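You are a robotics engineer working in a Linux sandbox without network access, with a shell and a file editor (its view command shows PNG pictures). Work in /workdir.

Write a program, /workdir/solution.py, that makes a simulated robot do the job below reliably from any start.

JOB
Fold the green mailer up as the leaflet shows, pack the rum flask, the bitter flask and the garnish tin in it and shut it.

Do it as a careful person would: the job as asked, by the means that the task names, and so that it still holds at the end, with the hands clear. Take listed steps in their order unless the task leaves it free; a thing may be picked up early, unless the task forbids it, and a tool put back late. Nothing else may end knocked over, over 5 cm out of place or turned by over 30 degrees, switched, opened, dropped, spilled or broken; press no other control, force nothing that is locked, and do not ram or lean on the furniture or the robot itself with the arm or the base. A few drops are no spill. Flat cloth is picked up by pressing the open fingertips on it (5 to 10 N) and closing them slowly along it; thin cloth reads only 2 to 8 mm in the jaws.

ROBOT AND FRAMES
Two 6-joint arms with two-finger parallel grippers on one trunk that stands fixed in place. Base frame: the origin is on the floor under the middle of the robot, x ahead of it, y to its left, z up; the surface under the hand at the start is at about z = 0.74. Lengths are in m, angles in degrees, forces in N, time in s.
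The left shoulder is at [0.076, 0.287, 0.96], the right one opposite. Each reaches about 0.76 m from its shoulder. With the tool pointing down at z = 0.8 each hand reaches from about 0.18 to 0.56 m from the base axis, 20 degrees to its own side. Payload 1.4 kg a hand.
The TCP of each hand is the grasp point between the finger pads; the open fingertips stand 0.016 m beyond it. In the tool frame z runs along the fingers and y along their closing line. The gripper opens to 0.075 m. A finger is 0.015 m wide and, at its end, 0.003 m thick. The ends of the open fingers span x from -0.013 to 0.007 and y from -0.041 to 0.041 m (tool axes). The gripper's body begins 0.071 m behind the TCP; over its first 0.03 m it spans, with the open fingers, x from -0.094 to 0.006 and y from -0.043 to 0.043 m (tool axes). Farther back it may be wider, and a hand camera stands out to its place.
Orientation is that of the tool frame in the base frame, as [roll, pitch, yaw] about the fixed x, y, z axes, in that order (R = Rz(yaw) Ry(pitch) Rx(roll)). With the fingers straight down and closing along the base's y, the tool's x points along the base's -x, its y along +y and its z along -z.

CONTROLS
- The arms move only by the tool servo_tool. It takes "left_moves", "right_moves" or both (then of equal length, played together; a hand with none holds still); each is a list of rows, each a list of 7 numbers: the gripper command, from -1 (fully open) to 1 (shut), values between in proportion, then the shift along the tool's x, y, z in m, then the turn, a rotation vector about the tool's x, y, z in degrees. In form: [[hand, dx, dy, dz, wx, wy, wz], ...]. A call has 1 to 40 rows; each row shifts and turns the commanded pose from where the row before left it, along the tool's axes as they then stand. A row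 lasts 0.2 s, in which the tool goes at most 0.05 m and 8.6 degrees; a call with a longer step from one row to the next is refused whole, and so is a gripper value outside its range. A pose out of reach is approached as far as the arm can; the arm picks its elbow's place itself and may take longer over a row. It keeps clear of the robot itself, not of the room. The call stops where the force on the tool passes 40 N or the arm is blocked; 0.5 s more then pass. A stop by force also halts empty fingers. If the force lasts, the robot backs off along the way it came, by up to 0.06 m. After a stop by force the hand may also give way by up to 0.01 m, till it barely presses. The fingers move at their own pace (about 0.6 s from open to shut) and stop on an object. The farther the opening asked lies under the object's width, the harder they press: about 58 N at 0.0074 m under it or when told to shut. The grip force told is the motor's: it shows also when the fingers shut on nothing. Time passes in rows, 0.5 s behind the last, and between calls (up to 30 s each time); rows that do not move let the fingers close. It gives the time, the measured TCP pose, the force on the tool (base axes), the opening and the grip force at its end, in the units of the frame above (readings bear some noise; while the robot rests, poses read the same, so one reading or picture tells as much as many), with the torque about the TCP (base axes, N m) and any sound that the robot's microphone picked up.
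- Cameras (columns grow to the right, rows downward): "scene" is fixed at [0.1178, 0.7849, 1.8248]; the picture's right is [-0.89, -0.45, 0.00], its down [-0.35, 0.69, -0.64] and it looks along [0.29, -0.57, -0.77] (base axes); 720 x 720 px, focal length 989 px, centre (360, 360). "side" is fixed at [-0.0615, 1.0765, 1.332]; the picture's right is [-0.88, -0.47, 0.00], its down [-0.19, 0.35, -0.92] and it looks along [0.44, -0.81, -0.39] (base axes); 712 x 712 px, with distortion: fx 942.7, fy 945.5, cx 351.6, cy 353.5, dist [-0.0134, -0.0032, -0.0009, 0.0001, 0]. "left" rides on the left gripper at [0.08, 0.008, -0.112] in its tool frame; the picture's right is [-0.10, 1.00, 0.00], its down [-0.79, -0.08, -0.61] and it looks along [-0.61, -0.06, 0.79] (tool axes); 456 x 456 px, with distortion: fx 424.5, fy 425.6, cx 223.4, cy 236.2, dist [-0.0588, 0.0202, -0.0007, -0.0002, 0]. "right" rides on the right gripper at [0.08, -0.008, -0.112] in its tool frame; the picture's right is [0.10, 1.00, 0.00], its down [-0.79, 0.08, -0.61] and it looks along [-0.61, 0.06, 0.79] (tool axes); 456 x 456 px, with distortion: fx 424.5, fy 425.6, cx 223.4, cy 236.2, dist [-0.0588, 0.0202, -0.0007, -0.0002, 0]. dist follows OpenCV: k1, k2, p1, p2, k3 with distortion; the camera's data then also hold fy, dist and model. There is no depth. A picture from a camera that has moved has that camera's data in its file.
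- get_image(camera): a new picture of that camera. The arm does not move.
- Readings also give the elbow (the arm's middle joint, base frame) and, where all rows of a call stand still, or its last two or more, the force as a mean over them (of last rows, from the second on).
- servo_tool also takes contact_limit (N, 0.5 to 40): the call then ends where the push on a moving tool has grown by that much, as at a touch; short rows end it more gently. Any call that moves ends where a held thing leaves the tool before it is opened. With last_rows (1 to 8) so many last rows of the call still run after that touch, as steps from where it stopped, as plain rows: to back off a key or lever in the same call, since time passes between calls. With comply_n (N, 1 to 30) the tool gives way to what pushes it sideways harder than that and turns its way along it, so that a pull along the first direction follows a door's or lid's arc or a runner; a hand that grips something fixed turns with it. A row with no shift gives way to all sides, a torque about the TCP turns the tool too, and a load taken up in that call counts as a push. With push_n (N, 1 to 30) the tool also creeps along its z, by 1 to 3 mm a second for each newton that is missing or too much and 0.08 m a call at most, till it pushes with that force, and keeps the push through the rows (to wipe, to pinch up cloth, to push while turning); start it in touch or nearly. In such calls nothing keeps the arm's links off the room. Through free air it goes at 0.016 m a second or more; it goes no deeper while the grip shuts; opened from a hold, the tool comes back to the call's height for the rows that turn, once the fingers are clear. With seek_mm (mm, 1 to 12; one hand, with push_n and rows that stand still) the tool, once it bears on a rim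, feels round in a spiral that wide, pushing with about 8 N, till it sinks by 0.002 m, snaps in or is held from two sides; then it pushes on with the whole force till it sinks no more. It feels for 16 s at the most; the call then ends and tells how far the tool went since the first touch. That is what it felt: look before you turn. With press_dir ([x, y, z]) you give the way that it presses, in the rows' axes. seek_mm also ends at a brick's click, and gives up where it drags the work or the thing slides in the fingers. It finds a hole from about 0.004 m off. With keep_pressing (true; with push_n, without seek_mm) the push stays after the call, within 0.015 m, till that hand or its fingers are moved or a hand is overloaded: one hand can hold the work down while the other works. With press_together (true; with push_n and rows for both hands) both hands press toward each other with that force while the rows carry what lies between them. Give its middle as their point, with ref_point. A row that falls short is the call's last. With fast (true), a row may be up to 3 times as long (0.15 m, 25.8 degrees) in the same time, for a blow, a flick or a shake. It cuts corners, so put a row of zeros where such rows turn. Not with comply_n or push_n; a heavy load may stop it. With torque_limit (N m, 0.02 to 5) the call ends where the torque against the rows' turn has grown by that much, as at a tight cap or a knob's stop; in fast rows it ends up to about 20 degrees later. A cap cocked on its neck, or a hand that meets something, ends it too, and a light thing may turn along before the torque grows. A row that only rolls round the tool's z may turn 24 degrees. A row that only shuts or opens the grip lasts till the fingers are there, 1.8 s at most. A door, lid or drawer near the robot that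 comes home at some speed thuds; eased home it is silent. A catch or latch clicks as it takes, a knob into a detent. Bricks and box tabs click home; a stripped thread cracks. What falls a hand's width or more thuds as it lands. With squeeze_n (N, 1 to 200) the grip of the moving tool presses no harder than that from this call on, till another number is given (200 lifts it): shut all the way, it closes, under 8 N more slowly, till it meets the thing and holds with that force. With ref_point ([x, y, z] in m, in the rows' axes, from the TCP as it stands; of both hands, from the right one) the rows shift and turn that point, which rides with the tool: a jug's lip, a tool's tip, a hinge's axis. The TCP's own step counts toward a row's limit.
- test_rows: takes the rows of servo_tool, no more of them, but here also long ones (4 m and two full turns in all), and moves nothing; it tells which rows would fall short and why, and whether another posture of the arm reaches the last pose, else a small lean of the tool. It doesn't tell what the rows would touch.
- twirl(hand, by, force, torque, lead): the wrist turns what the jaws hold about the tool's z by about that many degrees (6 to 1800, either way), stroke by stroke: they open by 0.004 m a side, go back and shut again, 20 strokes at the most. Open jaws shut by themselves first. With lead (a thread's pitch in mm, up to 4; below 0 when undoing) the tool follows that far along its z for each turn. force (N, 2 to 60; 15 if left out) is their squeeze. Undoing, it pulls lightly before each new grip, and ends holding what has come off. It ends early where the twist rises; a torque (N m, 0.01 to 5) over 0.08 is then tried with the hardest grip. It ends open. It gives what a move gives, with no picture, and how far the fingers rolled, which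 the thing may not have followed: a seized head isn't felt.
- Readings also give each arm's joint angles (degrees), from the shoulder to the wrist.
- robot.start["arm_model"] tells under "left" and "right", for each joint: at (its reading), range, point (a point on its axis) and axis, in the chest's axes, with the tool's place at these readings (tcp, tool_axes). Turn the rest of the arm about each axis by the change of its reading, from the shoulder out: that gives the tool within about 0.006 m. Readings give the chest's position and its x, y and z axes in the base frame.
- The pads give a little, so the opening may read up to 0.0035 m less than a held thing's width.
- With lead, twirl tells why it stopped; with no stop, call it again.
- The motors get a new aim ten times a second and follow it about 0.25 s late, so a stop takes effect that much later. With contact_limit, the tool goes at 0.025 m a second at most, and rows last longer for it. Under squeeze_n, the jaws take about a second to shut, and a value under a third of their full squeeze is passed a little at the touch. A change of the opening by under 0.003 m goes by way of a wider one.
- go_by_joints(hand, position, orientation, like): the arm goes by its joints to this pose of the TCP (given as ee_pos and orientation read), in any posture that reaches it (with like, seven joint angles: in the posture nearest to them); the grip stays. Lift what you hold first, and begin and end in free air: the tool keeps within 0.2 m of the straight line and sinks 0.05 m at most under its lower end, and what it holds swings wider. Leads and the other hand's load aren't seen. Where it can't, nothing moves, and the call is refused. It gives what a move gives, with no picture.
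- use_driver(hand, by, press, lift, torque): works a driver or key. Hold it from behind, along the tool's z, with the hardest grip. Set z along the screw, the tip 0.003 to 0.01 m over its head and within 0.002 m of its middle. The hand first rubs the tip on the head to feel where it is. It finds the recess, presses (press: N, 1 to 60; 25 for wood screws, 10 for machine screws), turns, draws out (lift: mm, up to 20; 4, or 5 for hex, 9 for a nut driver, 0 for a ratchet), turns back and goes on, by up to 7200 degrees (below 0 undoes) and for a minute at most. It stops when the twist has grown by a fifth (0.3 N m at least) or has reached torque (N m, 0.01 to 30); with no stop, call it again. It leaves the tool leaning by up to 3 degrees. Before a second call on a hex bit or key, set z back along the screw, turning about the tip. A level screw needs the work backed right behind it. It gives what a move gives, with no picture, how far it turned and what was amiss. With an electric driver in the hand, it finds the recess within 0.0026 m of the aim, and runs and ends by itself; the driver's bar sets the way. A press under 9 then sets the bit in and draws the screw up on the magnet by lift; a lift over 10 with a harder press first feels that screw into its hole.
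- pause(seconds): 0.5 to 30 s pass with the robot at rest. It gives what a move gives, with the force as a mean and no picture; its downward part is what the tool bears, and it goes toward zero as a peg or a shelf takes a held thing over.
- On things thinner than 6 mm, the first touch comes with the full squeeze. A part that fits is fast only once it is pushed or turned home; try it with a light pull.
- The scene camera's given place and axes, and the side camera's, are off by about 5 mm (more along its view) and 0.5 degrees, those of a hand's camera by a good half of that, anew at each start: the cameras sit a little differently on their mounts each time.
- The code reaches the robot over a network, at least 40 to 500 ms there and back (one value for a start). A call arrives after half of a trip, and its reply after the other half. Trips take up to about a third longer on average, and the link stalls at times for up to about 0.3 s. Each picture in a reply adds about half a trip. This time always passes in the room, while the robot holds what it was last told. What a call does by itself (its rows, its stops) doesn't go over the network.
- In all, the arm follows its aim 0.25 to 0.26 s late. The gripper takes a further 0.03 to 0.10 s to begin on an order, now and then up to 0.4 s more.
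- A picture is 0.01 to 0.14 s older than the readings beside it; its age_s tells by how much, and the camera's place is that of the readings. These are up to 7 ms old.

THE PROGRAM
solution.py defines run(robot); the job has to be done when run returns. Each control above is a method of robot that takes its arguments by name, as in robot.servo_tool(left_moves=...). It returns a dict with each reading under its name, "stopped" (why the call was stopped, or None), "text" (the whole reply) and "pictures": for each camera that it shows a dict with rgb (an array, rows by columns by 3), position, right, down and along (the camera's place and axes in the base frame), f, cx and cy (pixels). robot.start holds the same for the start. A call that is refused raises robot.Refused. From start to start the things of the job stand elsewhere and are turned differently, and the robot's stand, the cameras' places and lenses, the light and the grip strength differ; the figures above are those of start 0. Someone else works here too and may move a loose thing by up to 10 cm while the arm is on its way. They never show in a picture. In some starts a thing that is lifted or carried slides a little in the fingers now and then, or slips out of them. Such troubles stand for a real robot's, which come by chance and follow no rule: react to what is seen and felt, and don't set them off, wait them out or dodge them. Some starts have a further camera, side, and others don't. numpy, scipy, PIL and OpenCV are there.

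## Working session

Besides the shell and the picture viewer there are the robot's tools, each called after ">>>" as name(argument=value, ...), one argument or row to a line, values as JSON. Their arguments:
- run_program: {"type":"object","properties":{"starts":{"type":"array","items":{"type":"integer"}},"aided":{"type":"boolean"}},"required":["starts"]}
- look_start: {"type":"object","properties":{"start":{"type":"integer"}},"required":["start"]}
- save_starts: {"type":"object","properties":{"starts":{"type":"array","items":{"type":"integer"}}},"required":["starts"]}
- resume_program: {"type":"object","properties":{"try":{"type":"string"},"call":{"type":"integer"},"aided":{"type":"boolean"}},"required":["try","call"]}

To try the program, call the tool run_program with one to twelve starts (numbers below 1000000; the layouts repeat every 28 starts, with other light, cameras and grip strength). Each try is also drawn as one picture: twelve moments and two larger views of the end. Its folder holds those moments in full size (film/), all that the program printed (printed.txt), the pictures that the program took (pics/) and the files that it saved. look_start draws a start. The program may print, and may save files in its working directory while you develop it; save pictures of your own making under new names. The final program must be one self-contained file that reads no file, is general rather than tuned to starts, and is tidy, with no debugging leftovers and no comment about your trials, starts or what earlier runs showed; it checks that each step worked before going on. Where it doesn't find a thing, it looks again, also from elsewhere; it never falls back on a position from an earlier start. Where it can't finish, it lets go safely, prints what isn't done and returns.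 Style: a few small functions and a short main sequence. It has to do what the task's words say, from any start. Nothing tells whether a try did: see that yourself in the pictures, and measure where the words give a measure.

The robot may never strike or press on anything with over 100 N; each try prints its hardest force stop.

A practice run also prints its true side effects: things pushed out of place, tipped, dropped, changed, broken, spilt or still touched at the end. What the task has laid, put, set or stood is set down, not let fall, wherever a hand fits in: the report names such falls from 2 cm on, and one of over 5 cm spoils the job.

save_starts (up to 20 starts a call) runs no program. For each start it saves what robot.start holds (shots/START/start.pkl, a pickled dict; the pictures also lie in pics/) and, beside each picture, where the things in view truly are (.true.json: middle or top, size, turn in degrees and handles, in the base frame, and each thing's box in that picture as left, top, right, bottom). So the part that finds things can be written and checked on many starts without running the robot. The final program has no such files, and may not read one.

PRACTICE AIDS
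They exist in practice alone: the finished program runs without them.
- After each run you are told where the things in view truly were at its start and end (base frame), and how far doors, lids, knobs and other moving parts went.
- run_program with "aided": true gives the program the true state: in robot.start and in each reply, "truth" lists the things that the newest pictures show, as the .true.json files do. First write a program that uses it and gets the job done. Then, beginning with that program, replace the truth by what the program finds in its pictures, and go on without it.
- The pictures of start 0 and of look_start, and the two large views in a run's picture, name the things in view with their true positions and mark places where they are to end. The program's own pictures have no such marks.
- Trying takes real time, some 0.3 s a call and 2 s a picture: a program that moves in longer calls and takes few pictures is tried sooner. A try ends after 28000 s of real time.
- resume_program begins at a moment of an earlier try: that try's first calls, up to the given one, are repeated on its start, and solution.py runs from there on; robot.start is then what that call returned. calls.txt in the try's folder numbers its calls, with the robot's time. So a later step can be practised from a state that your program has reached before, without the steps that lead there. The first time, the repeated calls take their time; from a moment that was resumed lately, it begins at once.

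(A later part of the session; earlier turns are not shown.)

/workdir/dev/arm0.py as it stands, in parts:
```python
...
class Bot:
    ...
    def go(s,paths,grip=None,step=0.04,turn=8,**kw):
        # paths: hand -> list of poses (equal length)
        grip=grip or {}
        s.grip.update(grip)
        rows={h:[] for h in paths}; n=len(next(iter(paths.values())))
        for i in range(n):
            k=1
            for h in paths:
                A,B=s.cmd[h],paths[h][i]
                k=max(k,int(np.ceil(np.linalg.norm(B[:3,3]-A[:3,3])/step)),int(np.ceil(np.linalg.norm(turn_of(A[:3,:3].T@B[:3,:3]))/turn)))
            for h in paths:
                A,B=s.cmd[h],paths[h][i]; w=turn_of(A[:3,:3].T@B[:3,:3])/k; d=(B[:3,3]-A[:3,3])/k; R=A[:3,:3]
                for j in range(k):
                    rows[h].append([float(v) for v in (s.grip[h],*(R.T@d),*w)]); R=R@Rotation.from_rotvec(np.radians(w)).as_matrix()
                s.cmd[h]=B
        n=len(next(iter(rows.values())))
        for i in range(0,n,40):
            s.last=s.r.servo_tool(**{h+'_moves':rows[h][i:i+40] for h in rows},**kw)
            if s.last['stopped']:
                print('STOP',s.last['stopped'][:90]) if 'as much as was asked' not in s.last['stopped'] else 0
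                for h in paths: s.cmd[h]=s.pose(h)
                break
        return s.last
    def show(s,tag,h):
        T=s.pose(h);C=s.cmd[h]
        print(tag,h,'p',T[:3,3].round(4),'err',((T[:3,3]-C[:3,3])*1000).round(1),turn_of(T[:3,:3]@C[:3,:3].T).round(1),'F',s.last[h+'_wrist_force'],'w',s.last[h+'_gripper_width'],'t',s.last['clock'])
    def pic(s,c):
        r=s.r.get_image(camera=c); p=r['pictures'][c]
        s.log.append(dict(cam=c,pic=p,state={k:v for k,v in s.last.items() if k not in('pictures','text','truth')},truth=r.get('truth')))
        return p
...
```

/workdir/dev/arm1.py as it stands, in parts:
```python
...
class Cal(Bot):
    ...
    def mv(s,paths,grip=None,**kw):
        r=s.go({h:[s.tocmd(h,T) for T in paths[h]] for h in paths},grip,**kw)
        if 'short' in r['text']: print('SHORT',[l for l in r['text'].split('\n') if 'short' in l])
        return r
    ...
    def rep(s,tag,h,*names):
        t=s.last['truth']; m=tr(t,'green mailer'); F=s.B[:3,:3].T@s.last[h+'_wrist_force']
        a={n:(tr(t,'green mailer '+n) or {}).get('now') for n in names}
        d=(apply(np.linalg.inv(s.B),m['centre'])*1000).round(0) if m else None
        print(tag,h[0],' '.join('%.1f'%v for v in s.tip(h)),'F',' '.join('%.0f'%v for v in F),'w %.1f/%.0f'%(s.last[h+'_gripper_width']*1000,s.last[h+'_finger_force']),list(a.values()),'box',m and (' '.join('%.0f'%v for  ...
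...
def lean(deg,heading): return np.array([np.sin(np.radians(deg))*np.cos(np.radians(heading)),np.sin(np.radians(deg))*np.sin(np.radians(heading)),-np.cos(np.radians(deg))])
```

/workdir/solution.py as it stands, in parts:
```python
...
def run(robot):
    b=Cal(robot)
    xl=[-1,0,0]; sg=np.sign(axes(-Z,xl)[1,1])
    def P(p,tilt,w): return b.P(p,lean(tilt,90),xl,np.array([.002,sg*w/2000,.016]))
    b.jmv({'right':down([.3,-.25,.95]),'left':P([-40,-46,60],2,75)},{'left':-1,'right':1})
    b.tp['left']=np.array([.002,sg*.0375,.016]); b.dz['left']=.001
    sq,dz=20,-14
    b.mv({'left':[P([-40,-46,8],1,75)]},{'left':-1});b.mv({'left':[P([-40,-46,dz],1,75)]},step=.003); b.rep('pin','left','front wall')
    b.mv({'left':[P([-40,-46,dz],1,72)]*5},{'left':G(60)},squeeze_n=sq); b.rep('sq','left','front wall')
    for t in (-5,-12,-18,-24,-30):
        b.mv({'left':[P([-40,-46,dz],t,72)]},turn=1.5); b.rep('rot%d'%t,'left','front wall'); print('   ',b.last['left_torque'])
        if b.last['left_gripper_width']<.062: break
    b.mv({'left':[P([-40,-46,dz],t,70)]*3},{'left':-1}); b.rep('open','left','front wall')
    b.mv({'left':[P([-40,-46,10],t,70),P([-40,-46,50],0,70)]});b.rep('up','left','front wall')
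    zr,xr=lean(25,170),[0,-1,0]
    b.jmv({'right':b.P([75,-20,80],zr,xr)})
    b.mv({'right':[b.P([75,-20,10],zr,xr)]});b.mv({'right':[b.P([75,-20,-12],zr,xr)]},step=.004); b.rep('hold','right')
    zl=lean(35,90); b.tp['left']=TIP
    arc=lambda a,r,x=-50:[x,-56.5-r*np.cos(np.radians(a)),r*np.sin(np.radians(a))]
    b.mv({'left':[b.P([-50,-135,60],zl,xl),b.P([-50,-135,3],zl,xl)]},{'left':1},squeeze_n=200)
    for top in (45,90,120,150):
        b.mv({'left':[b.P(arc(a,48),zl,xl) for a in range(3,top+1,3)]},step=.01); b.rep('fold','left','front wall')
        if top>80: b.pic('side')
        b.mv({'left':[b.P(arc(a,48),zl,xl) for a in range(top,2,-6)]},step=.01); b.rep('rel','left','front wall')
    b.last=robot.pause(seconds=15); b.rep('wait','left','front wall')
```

>>> run_program(
  starts=[26],
  aided=true,
)

```text
start 26: the program ran to its end; ended at 91 s after 27 calls; force stops 0; side effects: gift box is still touched; picture: runs/013_start26/film.png
truly, at the start (base frame, m): green mailer middle [0.434, 0.072, 0.741], turned -97.0 degrees; rum flask middle [0.603, -0.36, 0.76], turned 101.0 degrees; green mailer inside top [0.437, 0.071, 0.743], turned -97.0 degrees; bitter flask middle [0.585, -0.27, 0.76], turned 97.0 degrees; garnish tin middle [0.567, -0.18, 0.759], turned 104.0 degrees; green mailer front wall middle [0.346, 0.082, 0.741], turned to 0.0 degrees (shut 90.0, open 0.0); green mailer right front ear middle [0.334, -0.038, 0.741], turned to -0.0 degrees (shut 90.0, open 0.0); green mailer left front ear middle [0.361, 0.201, 0.741], turned to -0.0 degrees (shut 90.0, open 0.0); green mailer right outer wall middle [0.419, -0.058, 0.741], turned to -0.0 degrees (shut 90.0, open 0.0); green mailer right wall top middle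 [0.415, -0.092, 0.741], turned to 0.0 degrees (shut 90.0, open 0.0); green mailer right inner wall middle [0.411, -0.126, 0.741], turned to 0.0 degrees (shut 90.0, open 0.0); green mailer left outer wall middle [0.448, 0.201, 0.741], turned to -0.0 degrees (shut 90.0, open 0.0); green mailer back wall middle [0.521, 0.062, 0.741], turned to -0.0 degrees (shut 90.0, open 0.0); green mailer right back ear middle [0.506, -0.057, 0.741], turned to 0.0 degrees (shut 90.0, open 0.0); green mailer left wall top middle [0.452, 0.235, 0.741], turned to 0.0 degrees (shut 90.0, open 0.0); green mailer left inner wall middle [0.456, 0.269, 0.741], turned to 0.0 degrees (shut 90.0, open 0.0)
truly, at the end (base frame, m): green mailer middle [0.443, 0.075, 0.741], turned -101.0 degrees; rum flask middle [0.603, -0.36, 0.76], turned 101.0 degrees; green mailer inside top [0.447, 0.074, 0.743], turned -101.0 degrees; bitter flask middle [0.585, -0.27, 0.76], turned 97.0 degrees; garnish tin middle [0.567, -0.18, 0.759], turned 104.0 degrees; green mailer right outer wall middle [0.418, -0.053, 0.742], turned to 0.5 degrees (shut 90.0, open 0.0); green mailer front wall middle [0.357, 0.092, 0.744], turned to 5.4 degrees (shut 90.0, open 0.0); green mailer right front ear middle [0.335, -0.026, 0.744], turned to 0.1 degrees (shut 90.0, open 0.0); green mailer right wall top middle [0.411, -0.087, 0.742], turned to 0.0 degrees (shut 90.0, open 0.0); green mailer left front ear middle [0.381, 0.209, 0.744], turned to -0.0 degrees (shut 90.0, open 0.0); green mailer right back ear middle [0.505, -0.06, 0.742], turned to 1.3 degrees (shut 90.0, open 0.0); green mailer right inner wall middle [0.404, -0.12, 0.742], turned to -0.0 degrees (shut 90.0, open 0.0); green mailer back wall middle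 [0.529, 0.058, 0.742], turned to -0.0 degrees (shut 90.0, open 0.0); green mailer left outer wall middle [0.468, 0.202, 0.742], turned to 0.2 degrees (shut 90.0, open 0.0); green mailer left wall top middle [0.475, 0.237, 0.742], turned to -0.2 degrees (shut 90.0, open 0.0); green mailer right lid wing middle [0.593, -0.067, 0.742], turned to 1.3 degrees (shut 90.0, open 0.0)
truly, parts that move: green mailer front wall turns from 90 (shut) to 0 (open) degrees: 0 at the start, 0 to 22.5 on the way, 5.4 at the end; green mailer right front ear turns from 90 (shut) to 0 (open) degrees: -0 at the start, -0 to 0.1 on the way, 0.1 at the end; green mailer left front ear turns from 90 (shut) to 0 (open) degrees: -0 at the start, -0 to -0 on the way, -0 at the end; green mailer right outer wall turns from 90 (shut) to 0 (open) degrees: -0 at the start, -0 to 2 on the way, 0.5 at the end; green mailer right wall top turns from 90 (shut) to 0 (open) degrees: 0 at the start, 0 to 0 on the way, 0 at the end; green mailer right inner wall turns from 90 (shut) to 0 (open) degrees: 0 at the start, 0 to 0 on the way, -0 at the end; green mailer left outer wall turns from 90 (shut) to 0 (open) degrees: -0 at the start, -0 to 0.2 on the way, 0.2 at the end; green mailer back wall turns from 90 (shut) to 0 (open) degrees: -0 at the start, -0 to -0 on the way, -0 at the end
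pin l -40.9 -46.3 -1.8 F 2 -6 28 w 74.9/0 [0.0] box ('0 -0 1', -97.0, 0)
sq l -41.4 -45.9 -1.9 F 5 -7 29 w 74.2/16 [0.3] box ('0 -0 1', -97.0, 0)
rot-5 l -41.8 -46.5 -2.1 F 6 -4 26 w 73.7/15 [7.6] box ('0 -0 1', -97.0, 0)
    [-0.06, -1.05, -0.3]
rot-12 l -42.0 -46.4 -1.5 F 4 -2 23 w 73.4/16 [16.3] box ('0 -0 1', -97.0, 0)
    [-0.15, -0.99, -0.09]
rot-18 l -42.4 -49.2 -1.8 F 5 1 20 w 67.2/8 [22.5] box ('0 -0 1', -97.0, 0)
    [-0.07, -0.83, -0.09]
rot-24 l -43.0 -50.9 -2.7 F 3 -1 15 w 59.8/0 [5.3] box ('0 -0 2', -97.0, 0)
    [-0.12, -0.49, -0.1]
open l -43.1 -56.3 -0.2 F 5 2 18 w 73.9/0 [5.3] box ('0 -0 2', -97.0, 0)
up l -40.4 -43.7 48.9 F 2 3 -0 w 74.3/0 [5.3] box ('0 -0 2', -97.0, 0)
hold r 74.3 -23.2 0.1 F 11 -2 22 w 0.1/38 [] box ('0 -0 1', -97.0, 0)
fold l -61.4 -105.3 25.1 F -3 -4 -4 w 0.0/41 [21.1] box ('-4 8 4', -101.0, 2)
rel l -63.0 -118.7 -0.8 F 2 -10 18 w 0.0/40 [5.3] box ('-4 9 2', -101.0, 0)
fold l -60.0 -69.2 37.7 F -1 -2 1 w 0.0/41 [5.3] box ('-4 9 1', -101.0, 0)
rel l -61.7 -118.5 -0.3 F 1 -5 9 w 0.0/41 [5.3] box ('-4 9 1', -101.0, 0)
fold l -61.1 -46.9 30.2 F -1 -1 1 w 0.0/41 [5.3] box ('-4 9 1', -101.0, 0)
rel l -61.3 -118.1 -0.2 F -0 -3 8 w 0.0/41 [5.3] box ('-4 9 1', -101.0, 0)
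fold l -61.6 -28.9 11.4 F -1 -3 2 w 0.0/41 [5.3] box ('-4 9 1', -101.0, 0)
rel l -59.7 -118.5 0.1 F 1 -2 7 w 0.0/40 [5.3] box ('-4 9 1', -101.0, 0)
wait l -60.3 -118.3 0.1 F 0 -1 6 w 0.0/41 [5.4] box ('-4 9 1', -101.0, 0)
```

```bash
cd /workdir; python3 - <<'E'
s=open('dev/arm0.py').read()
s=s.replace("            if s.last['stopped']:","""            odd=[l for l in s.last['text'].split('\\n') if not l.startswith(('clock','left_','right_','chest','left joints','right joints','stopped'))]
            if odd: print('NOTE',odd)
            if s.last['stopped']:""")
open('dev/arm0.py','w').write(s)
s=open('solution.py').read()
a=s.index("    zl=lean(35,90)")
s=s[:a]+'''    zl=lean(55,90); tip=np.array([.002,-sg*.0375,.016]); b.tp['left']=tip
    arc=lambda a,r,x=-50:[x,-56.5-r*np.cos(np.radians(a)),r*np.sin(np.radians(a))]
    Q=lambda p,t=55:b.P(p,lean(t,90),xl,tip)
    b.mv({'left':[Q([-50,-135,60]),Q([-50,-130,8])]},squeeze_n=200); b.rep('pre','left','front wall');b.pic('side')
    b.mv({'left':[Q([-50,-128,3]),Q([-50,-112,3])]},step=.004); b.rep('under','left','front wall');b.pic('side')
    b.mv({'left':[Q(arc(a,54)) for a in range(5,21,3)]},step=.004); b.rep('lift','left','front wall')
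    b.mv({'left':[Q(arc(20,45))]},step=.004); b.rep('lift','left','front wall');b.pic('side')
    for top in (45,70):
        b.mv({'left':[Q(arc(a,45)) for a in range(20,top+1,5)]},step=.01); b.rep('fold','left','front wall'); b.show('','left')
        b.mv({'left':[Q(arc(a,45)) for a in range(top,9,-10)]},step=.01); b.rep('rel','left','front wall'); b.show('','left')
    b.pic('side')
'''
open('solution.py','w').write(s)
E
```

```text
(no output)
```

>>> run_program(
  starts=[26],
  aided=true,
)

```text
start 26: the program ran to its end; ended at 42 s after 25 calls; force stops 0; side effects: gift box is still touched; picture: runs/014_start26/film.png
truly, at the start (base frame, m): green mailer middle [0.434, 0.072, 0.741], turned -97.0 degrees; rum flask middle [0.603, -0.36, 0.76], turned 101.0 degrees; green mailer inside top [0.437, 0.071, 0.743], turned -97.0 degrees; bitter flask middle [0.585, -0.27, 0.76], turned 97.0 degrees; garnish tin middle [0.567, -0.18, 0.759], turned 104.0 degrees; green mailer front wall middle [0.346, 0.082, 0.741], turned to 0.0 degrees (shut 90.0, open 0.0); green mailer right front ear middle [0.334, -0.038, 0.741], turned to -0.0 degrees (shut 90.0, open 0.0); green mailer left front ear middle [0.361, 0.201, 0.741], turned to -0.0 degrees (shut 90.0, open 0.0); green mailer right outer wall middle [0.419, -0.058, 0.741], turned to -0.0 degrees (shut 90.0, open 0.0); green mailer right wall top middle [0.415, -0.092, 0.741], turned to 0.0 degrees (shut 90.0, open 0.0); green mailer right inner wall middle [0.411, -0.126, 0.741], turned to 0.0 degrees (shut 90.0, open 0.0); green mailer left outer wall middle [0.448, 0.201, 0.741], turned to -0.0 degrees (shut 90.0, open 0.0); green mailer back wall middle [0.521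, 0.062, 0.741], turned to -0.0 degrees (shut 90.0, open 0.0); green mailer right back ear middle [0.506, -0.057, 0.741], turned to 0.0 degrees (shut 90.0, open 0.0); green mailer left wall top middle [0.452, 0.235, 0.741], turned to 0.0 degrees (shut 90.0, open 0.0); green mailer left inner wall middle [0.456, 0.269, 0.741], turned to 0.0 degrees (shut 90.0, open 0.0)
truly, at the end (base frame, m): green mailer middle [0.452, 0.076, 0.741], turned -106.0 degrees; rum flask middle [0.603, -0.36, 0.76], turned 101.0 degrees; green mailer inside top [0.456, 0.075, 0.743], turned -106.0 degrees; bitter flask middle [0.585, -0.27, 0.76], turned 97.0 degrees; garnish tin middle [0.567, -0.18, 0.759], turned 104.0 degrees; green mailer right outer wall middle [0.417, -0.049, 0.742], turned to 0.6 degrees (shut 90.0, open 0.0); green mailer front wall middle [0.368, 0.1, 0.745], turned to 6.5 degrees (shut 90.0, open 0.0); green mailer right front ear middle [0.337, -0.016, 0.745], turned to 1.3 degrees (shut 90.0, open 0.0); green mailer right wall top middle [0.408, -0.083, 0.742], turned to -0.0 degrees (shut 90.0, open 0.0); green mailer left front ear middle [0.401, 0.215, 0.745], turned to -0.0 degrees (shut 90.0, open 0.0); green mailer right back ear middle [0.503, -0.063, 0.742], turned to 1.2 degrees (shut 90.0, open 0.0); green mailer right inner wall middle [0.399, -0.116, 0.743], turned to -0.0 degrees (shut 90.0, open 0.0); green mailer back wall middle [0.537, 0.053, 0.742], turned to 0.0 degrees (shut 90.0, open 0.0); green mailer left outer wall middle [0.487, 0.202, 0.742], turned to 0.0 degrees (shut 90.0, open 0.0); green mailer left wall top middle [0.497, 0.235, 0.742], turned to -0.0 degrees (shut 90.0, open 0.0); green mailer right lid wing middle [0.591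, -0.077, 0.742], turned to 1.3 degrees (shut 90.0, open 0.0)
truly, parts that move: green mailer front wall turns from 90 (shut) to 0 (open) degrees: 0 at the start, 0 to 22.7 on the way, 6.5 at the end; green mailer right front ear turns from 90 (shut) to 0 (open) degrees: -0 at the start, -0 to 2.1 on the way, 1.3 at the end; green mailer left front ear turns from 90 (shut) to 0 (open) degrees: -0 at the start, -0 to -0 on the way, -0 at the end; green mailer right outer wall turns from 90 (shut) to 0 (open) degrees: -0 at the start, -0 to 3.9 on the way, 0.6 at the end; green mailer right wall top turns from 90 (shut) to 0 (open) degrees: 0 at the start, 0 to 0 on the way, -0 at the end; green mailer right inner wall turns from 90 (shut) to 0 (open) degrees: 0 at the start, 0 to 0 on the way, -0 at the end; green mailer left outer wall turns from 90 (shut) to 0 (open) degrees: -0 at the start, -0 to 0.2 on the way, 0 at the end; green mailer back wall turns from 90 (shut) to 0 (open) degrees: -0 at the start, -0 to 0.3 on the way, 0 at the end
pin l -41.4 -46.5 -2.1 F 4 -8 27 w 74.6/0 [0.0] box ('0 -0 1', -97.0, 0)
sq l -41.6 -46.0 -1.9 F 4 -4 29 w 74.2/16 [0.0] box ('0 -0 1', -97.0, 0)
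rot-5 l -42.2 -46.5 -2.1 F 5 -5 28 w 73.8/16 [7.9] box ('0 -0 1', -97.0, 0)
    [-0.29, -1.15, -0.3]
rot-12 l -41.9 -46.4 -1.6 F 4 -2 23 w 73.2/16 [16.4] box ('0 -0 1', -97.0, 0)
    [-0.22, -1.0, -0.26]
rot-18 l -42.7 -48.2 -1.3 F 3 -1 19 w 67.9/8 [22.5] box ('0 -0 1', -97.0, 0)
    [-0.16, -0.76, -0.07]
rot-24 l -43.3 -49.0 -2.8 F 2 -0 16 w 59.1/0 [5.0] box ('0 -0 2', -97.0, 0)
    [-0.15, -0.48, -0.1]
open l -43.2 -54.4 -0.1 F 3 0 19 w 74.2/0 [5.0] box ('0 -0 1', -97.0, 0)
up l -41.0 -43.2 49.7 F 3 4 -1 w 75.1/0 [5.0] box ('0 -0 2', -97.0, 0)
hold r 74.2 -23.0 -0.0 F 11 -1 23 w 0.1/38 [] box ('0 -0 1', -97.0, 0)
pre l -51.4 -130.8 8.8 F 0 -0 3 w 75.1/0 [5.0] box ('0 -0 1', -97.0, 0)
under l -52.6 -114.0 1.9 F 0 -2 3 w 75.1/0 [6.3] box ('-1 -0 1', -97.0, 0)
lift l -52.7 -111.3 14.0 F 2 1 -7 w 75.1/0 [16.5] box ('-1 1 2', -97.0, 0)
lift l -57.0 -105.1 10.3 F -2 -3 0 w 75.1/0 [14.2] box ('-3 5 1', -99.0, 0)
fold l -59.7 -98.9 22.5 F -3 -4 -3 w 75.1/0 [20.9] box ('-4 7 5', -101.0, 2)
 left p [0.3526 0.1381 0.8015] err [ -7.5   9.3 -10. ] [2.5 2.9 0.2] F [-3.7, 3.1, -2.9] w 0.0751 t 35.0
rel l -56.5 -104.5 8.2 F -0 -0 1 w 75.1/0 [11.5] box ('-4 8 1', -101.0, 0)
 left p [0.3457 0.1361 0.7876] err [-2.9  5.9 -3.8] [1.6 1.4 0.1] F [-0.1, 0.5, 1.5] w 0.0751 t 36.5
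fold l -65.1 -86.2 30.7 F -3 -3 -6 w 75.1/0 [22.7] box ('-6 17 8', -105.0, 4)
 left p [0.3665 0.141  0.8094] err [-10.   14.1 -12.7] [3.9 3.7 0.8] F [-2.9, 3.7, -5.6] w 0.0751 t 39.3
rel l -51.3 -101.0 8.2 F -1 1 2 w 75.1/0 [6.5] box ('-6 17 1', -106.0, 0)
 left p [0.3478 0.1315 0.7879] err [0.1 1.3 0.3] [ 0.1  0.2 -0.1] F [0.6, 0.6, 2.3] w 0.0751 t 41.4
```

```bash
cd /workdir; ls; ls runs dev; cat dev/kin.py dev/arm0.py dev/arm1.py; cat solution.py
```

```text
dev
mont.py
pics
runs
shots
solution.py
start0
viz.py
dev:
__pycache__
arm0.py
arm1.py
cal0.py
cal1.py
fit0.py
kin.py

runs:
003_start26
004_start26
005_start0
005_start26
006_start26
007_start26
008_start26
009_start26
010_start26
011_start26
012_start26
013_start26
014_start26
import numpy as np
from scipy.spatial.transform import Rotation

SIDE = {"left": 1.0, "right": -1.0}
LOW = np.array([-148, -88, 2, -88, 2, -118.0])
HIGH = np.array([173, 118, 175, 88, 178, 118.0])


def unit(v):
    v = np.asarray(v, float)
    return v / np.linalg.norm(v)


def rot(axis, deg):
    return Rotation.from_rotvec(unit(axis) * np.radians(deg)).as_matrix()


def frame(p=(0, 0, 0), R=None):
    T = np.eye(4)
    T[:3, 3] = p
    if R is not None:
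        T[:3, :3] = R
    return T


def apply(T, P):
    return np.asarray(P, float) @ T[:3, :3].T + T[:3, 3]


def axes(z, x):
    z = unit(z)
    x = unit(np.asarray(x, float) - z * np.dot(z, x))
    return np.column_stack([x, np.cross(z, x), z])


def turn_of(R):
    return np.degrees(Rotation.from_matrix(R).as_rotvec())


X, Y, Z = np.eye(3)


def joints(hand, T):
    """Joint angles (degrees) that put the hand at pose T, or None."""
    s = SIDE[hand]
    R = T[:3, :3]
    w = T[:3, 3] - R @ [0.044, 0, 0.1663] - [0.06, 0.3 * s, 0.96]
    q1 = np.arctan2(w[1], w[0])
    R = rot(Z, -np.degrees(q1)) @ R
    z = R[:, 2]
    q5 = np.arcsin(np.clip(z[1], -1, 1))
    pitch = np.arctan2(-z[0], -z[2])
    r = np.hypot(w[0], w[1]) - 0.02 + 0.074 * np.sin(pitch)
    h = w[2] + 0.074 * np.cos(pitch)
    a, b, d = 0.264, np.hypot(0.245, 0.06), np.hypot(r, h)
    if d > a + b or d < 0.05:
        return None
    q2 = np.arctan2(r, h) - np.arccos((a * a + d * d - b * b) / (2 * a * d))
    q3 = np.pi - np.arccos((a * a + b * b - d * d) / (2 * a * b)) + np.arctan2(0.06, 0.245)
    q4 = pitch - q2 - q3 + np.pi
    M = (rot(Y, np.degrees(pitch)) @ rot(X, np.degrees(q5))).T @ R
    q6 = np.arctan2(-M[1, 0], -M[0, 0])
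    q = np.degrees([-s * q1, q2, q3, q4, s * q5, s * q6])
    q[4] += 90
    return q


def margin(hand, T):
    """Degrees left to the nearest joint limit at pose T (negative: out of reach)."""
    q = joints(hand, T)
    if q is None:
        return -90.0
    return float(min((q - LOW).min(), (HIGH - q).min(), (q[2] - 13.8) / 2))


def chain(hand, q):
    """Frames of the six joints and of the TCP at joint angles q."""
    s = SIDE[hand]
    steps = [((0.06, 0.3 * s, 0.96), Z, -s * q[0]), ((0.02, 0, 0), Y, q[1]), ((0, 0, 0.264), Y, q[2] - 90),
             ((0.245, 0, 0.06), Y, q[3] - 90), ((0, 0, -0.074), X, s * (q[4] - 90)), ((0, 0, 0), Z, s * q[5])]
    T, out = np.eye(4), []
    for p, a, deg in steps:
        T = T @ frame(p, rot(a, deg))
        out.append(T)
    return out + [T @ frame((-0.044, 0, -0.1663), np.diag([-1.0, 1, -1]))]


def forward(hand, q):
    return chain(hand, q)[-1]
import numpy as np, cv2, pickle
from kin import *
class Bot:
    def __init__(s,robot):
        s.r=robot; s.last=robot.start; s.cmd={}; s.grip={}
        for h in SIDE:
            s.cmd[h]=s.pose(h); s.grip[h]=1-2*min(1,s.last[h+'_gripper_width']/0.075)
        s.log=[]
    def pose(s,h):
        return frame(s.last[h+'_ee_pos'],Rotation.from_euler('xyz',s.last[h+'_orientation'],degrees=True).as_matrix())
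    def go(s,paths,grip=None,step=0.04,turn=8,**kw):
        # paths: hand -> list of poses (equal length)
        grip=grip or {}
        s.grip.update(grip)
        rows={h:[] for h in paths}; n=len(next(iter(paths.values())))
        for i in range(n):
            k=1
            for h in paths:
                A,B=s.cmd[h],paths[h][i]
                k=max(k,int(np.ceil(np.linalg.norm(B[:3,3]-A[:3,3])/step)),int(np.ceil(np.linalg.norm(turn_of(A[:3,:3].T@B[:3,:3]))/turn)))
            for h in paths:
                A,B=s.cmd[h],paths[h][i]; w=turn_of(A[:3,:3].T@B[:3,:3])/k; d=(B[:3,3]-A[:3,3])/k; R=A[:3,:3]
                for j in range(k):
                    rows[h].append([float(v) for v in (s.grip[h],*(R.T@d),*w)]); R=R@Rotation.from_rotvec(np.radians(w)).as_matrix()
                s.cmd[h]=B
        n=len(next(iter(rows.values())))
        for i in range(0,n,40):
            s.last=s.r.servo_tool(**{h+'_moves':rows[h][i:i+40] for h in rows},**kw)
            odd=[l for l in s.last['text'].split('\n') if not l.startswith(('clock','left_','right_','chest','left joints','right joints','stopped'))]
            if odd: print('NOTE',odd)
            if s.last['stopped']:
                print('STOP',s.last['stopped'][:90]) if 'as much as was asked' not in s.last['stopped'] else 0
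                for h in paths: s.cmd[h]=s.pose(h)
                break
        return s.last
    def show(s,tag,h):
        T=s.pose(h);C=s.cmd[h]
        print(tag,h,'p',T[:3,3].round(4),'err',((T[:3,3]-C[:3,3])*1000).round(1),turn_of(T[:3,:3]@C[:3,:3].T).round(1),'F',s.last[h+'_wrist_force'],'w',s.last[h+'_gripper_width'],'t',s.last['clock'])
    def pic(s,c):
        r=s.r.get_image(camera=c); p=r['pictures'][c]
        s.log.append(dict(cam=c,pic=p,state={k:v for k,v in s.last.items() if k not in('pictures','text','truth')},truth=r.get('truth')))
        return p
    def save(s): pickle.dump(s.log,open('log.pkl','wb'))
    def q(s,h): return np.delete(s.last[h+'_joint angles'],2)
    def jgo(s,targets,grip=None,**kw):
        paths={}
        for h,T in targets.items():
            assert margin(h,T)>1,(h,joints(h,T))
            a,b=joints(h,s.cmd[h]),joints(h,T)
            paths[h]=(a,b)
        n=max(1,int(max(abs(b-a).max() for a,b in paths.values())/5))
        return s.go({h:[forward(h,a+(b-a)*t) for t in np.linspace(0,1,n+1)[1:]] for h,(a,b) in paths.items()},grip,step=.048,turn=8.4,**kw)
def down(p,yaw=0,tilt=0,side=0): return frame(p,rot(Z,yaw)@rot(Y,tilt)@rot(X,side)@axes(-Z,-X))
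def tr(t,name): return next((x for x in t if x['name']==name),None)
from arm0 import *
OFF26={'left':np.array([0.38,0.37,-0.29,0.16,1.23,-0.99]),'right':np.array([-0.63,1.1,-1.71,2.22,-0.14,-0.96])}
TIP=np.array([0.002,0,0.016])
class Cal(Bot):
    def __init__(s,robot,off=OFF26):
        s.off=off; s.tp={'left':TIP,'right':TIP}; s.dz={'left':0,'right':0}; Bot.__init__(s,robot); s.update()
    def update(s):
        m=tr(s.last['truth'],'green mailer')
        if m: s.B=frame([*m['centre'][:2],.74],rot(Z,m['yaw']))
    def tocmd(s,h,T):
        T=frame([0,0,s.dz[h]])@T; q=joints(h,T); assert q is not None and margin(h,T)>1,(h,q,T)
        return forward(h,q-s.off[h])
    def true(s,h,T=None):
        return frame([0,0,-s.dz[h]])@forward(h,joints(h,s.pose(h) if T is None else T)+s.off[h])
    def P(s,p,z,x,tip=TIP):
        "tip at p (mm, box frame), tool z and x in box frame"
        R=axes(z,x); return s.B@frame(np.array(p)/1000-R@tip,R)
    def mv(s,paths,grip=None,**kw):
        r=s.go({h:[s.tocmd(h,T) for T in paths[h]] for h in paths},grip,**kw)
        if 'short' in r['text']: print('SHORT',[l for l in r['text'].split('\n') if 'short' in l])
        return r
    def jmv(s,t,grip=None): return s.jgo({h:s.tocmd(h,T) for h,T in t.items()},grip)
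    def tip(s,h): return apply(np.linalg.inv(s.B)@s.true(h),s.tp[h])*1000
    def rep(s,tag,h,*names):
        t=s.last['truth']; m=tr(t,'green mailer'); F=s.B[:3,:3].T@s.last[h+'_wrist_force']
        a={n:(tr(t,'green mailer '+n) or {}).get('now') for n in names}
        d=(apply(np.linalg.inv(s.B),m['centre'])*1000).round(0) if m else None
        print(tag,h[0],' '.join('%.1f'%v for v in s.tip(h)),'F',' '.join('%.0f'%v for v in F),'w %.1f/%.0f'%(s.last[h+'_gripper_width']*1000,s.last[h+'_finger_force']),list(a.values()),'box',m and (' '.join('%.0f'%v for v in d),m['yaw'],m['tilt']))
    def touch(s,h,p,z,x):
        s.mv({h:[s.P([p[0],p[1],p[2]+8],z,x,s.tp[h])]})
        for d in range(0,-24,-4):
            s.mv({h:[s.P([p[0],p[1],p[2]+d],z,x,s.tp[h])]},step=.004)
            lag=(s.pose(h)-s.cmd[h])[2,3]*1000
            if lag>2.5: break
        e=s.tip(h)[2]+.25*lag-p[2]; print('touch',h,round(e,1),'lag',round(lag,1),s.last[h+'_wrist_force']); s.dz[h]+=e/1000
def lean(deg,heading): return np.array([np.sin(np.radians(deg))*np.cos(np.radians(heading)),np.sin(np.radians(deg))*np.sin(np.radians(heading)),-np.cos(np.radians(deg))])
import sys; sys.path[:0]=['/workdir/dev']
from arm1 import *
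G=lambda w:1-2*w/75
def run(robot):
    b=Cal(robot)
    xl=[-1,0,0]; sg=np.sign(axes(-Z,xl)[1,1])
    def P(p,tilt,w): return b.P(p,lean(tilt,90),xl,np.array([.002,sg*w/2000,.016]))
    b.jmv({'right':down([.3,-.25,.95]),'left':P([-40,-46,60],2,75)},{'left':-1,'right':1})
    b.tp['left']=np.array([.002,sg*.0375,.016]); b.dz['left']=.001
    sq,dz=20,-14
    b.mv({'left':[P([-40,-46,8],1,75)]},{'left':-1});b.mv({'left':[P([-40,-46,dz],1,75)]},step=.003); b.rep('pin','left','front wall')
    b.mv({'left':[P([-40,-46,dz],1,72)]*5},{'left':G(60)},squeeze_n=sq); b.rep('sq','left','front wall')
    for t in (-5,-12,-18,-24,-30):
        b.mv({'left':[P([-40,-46,dz],t,72)]},turn=1.5); b.rep('rot%d'%t,'left','front wall'); print('   ',b.last['left_torque'])
        if b.last['left_gripper_width']<.062: break
    b.mv({'left':[P([-40,-46,dz],t,70)]*3},{'left':-1}); b.rep('open','left','front wall')
    b.mv({'left':[P([-40,-46,10],t,70),P([-40,-46,50],0,70)]});b.rep('up','left','front wall')
    zr,xr=lean(25,170),[0,-1,0]
    b.jmv({'right':b.P([75,-20,80],zr,xr)})
    b.mv({'right':[b.P([75,-20,10],zr,xr)]});b.mv({'right':[b.P([75,-20,-12],zr,xr)]},step=.004); b.rep('hold','right')
    zl=lean(55,90); tip=np.array([.002,-sg*.0375,.016]); b.tp['left']=tip
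    arc=lambda a,r,x=-50:[x,-56.5-r*np.cos(np.radians(a)),r*np.sin(np.radians(a))]
    Q=lambda p,t=55:b.P(p,lean(t,90),xl,tip)
    b.mv({'left':[Q([-50,-135,60]),Q([-50,-130,8])]},squeeze_n=200); b.rep('pre','left','front wall');b.pic('side')
    b.mv({'left':[Q([-50,-128,3]),Q([-50,-112,3])]},step=.004); b.rep('under','left','front wall');b.pic('side')
    b.mv({'left':[Q(arc(a,54)) for a in range(5,21,3)]},step=.004); b.rep('lift','left','front wall')
    b.mv({'left':[Q(arc(20,45))]},step=.004); b.rep('lift','left','front wall');b.pic('side')
    for top in (45,70):
        b.mv({'left':[Q(arc(a,45)) for a in range(20,top+1,5)]},step=.01); b.rep('fold','left','front wall'); b.show('','left')
        b.mv({'left':[Q(arc(a,45)) for a in range(top,9,-10)]},step=.01); b.rep('rel','left','front wall'); b.show('','left')
    b.pic('side')
```

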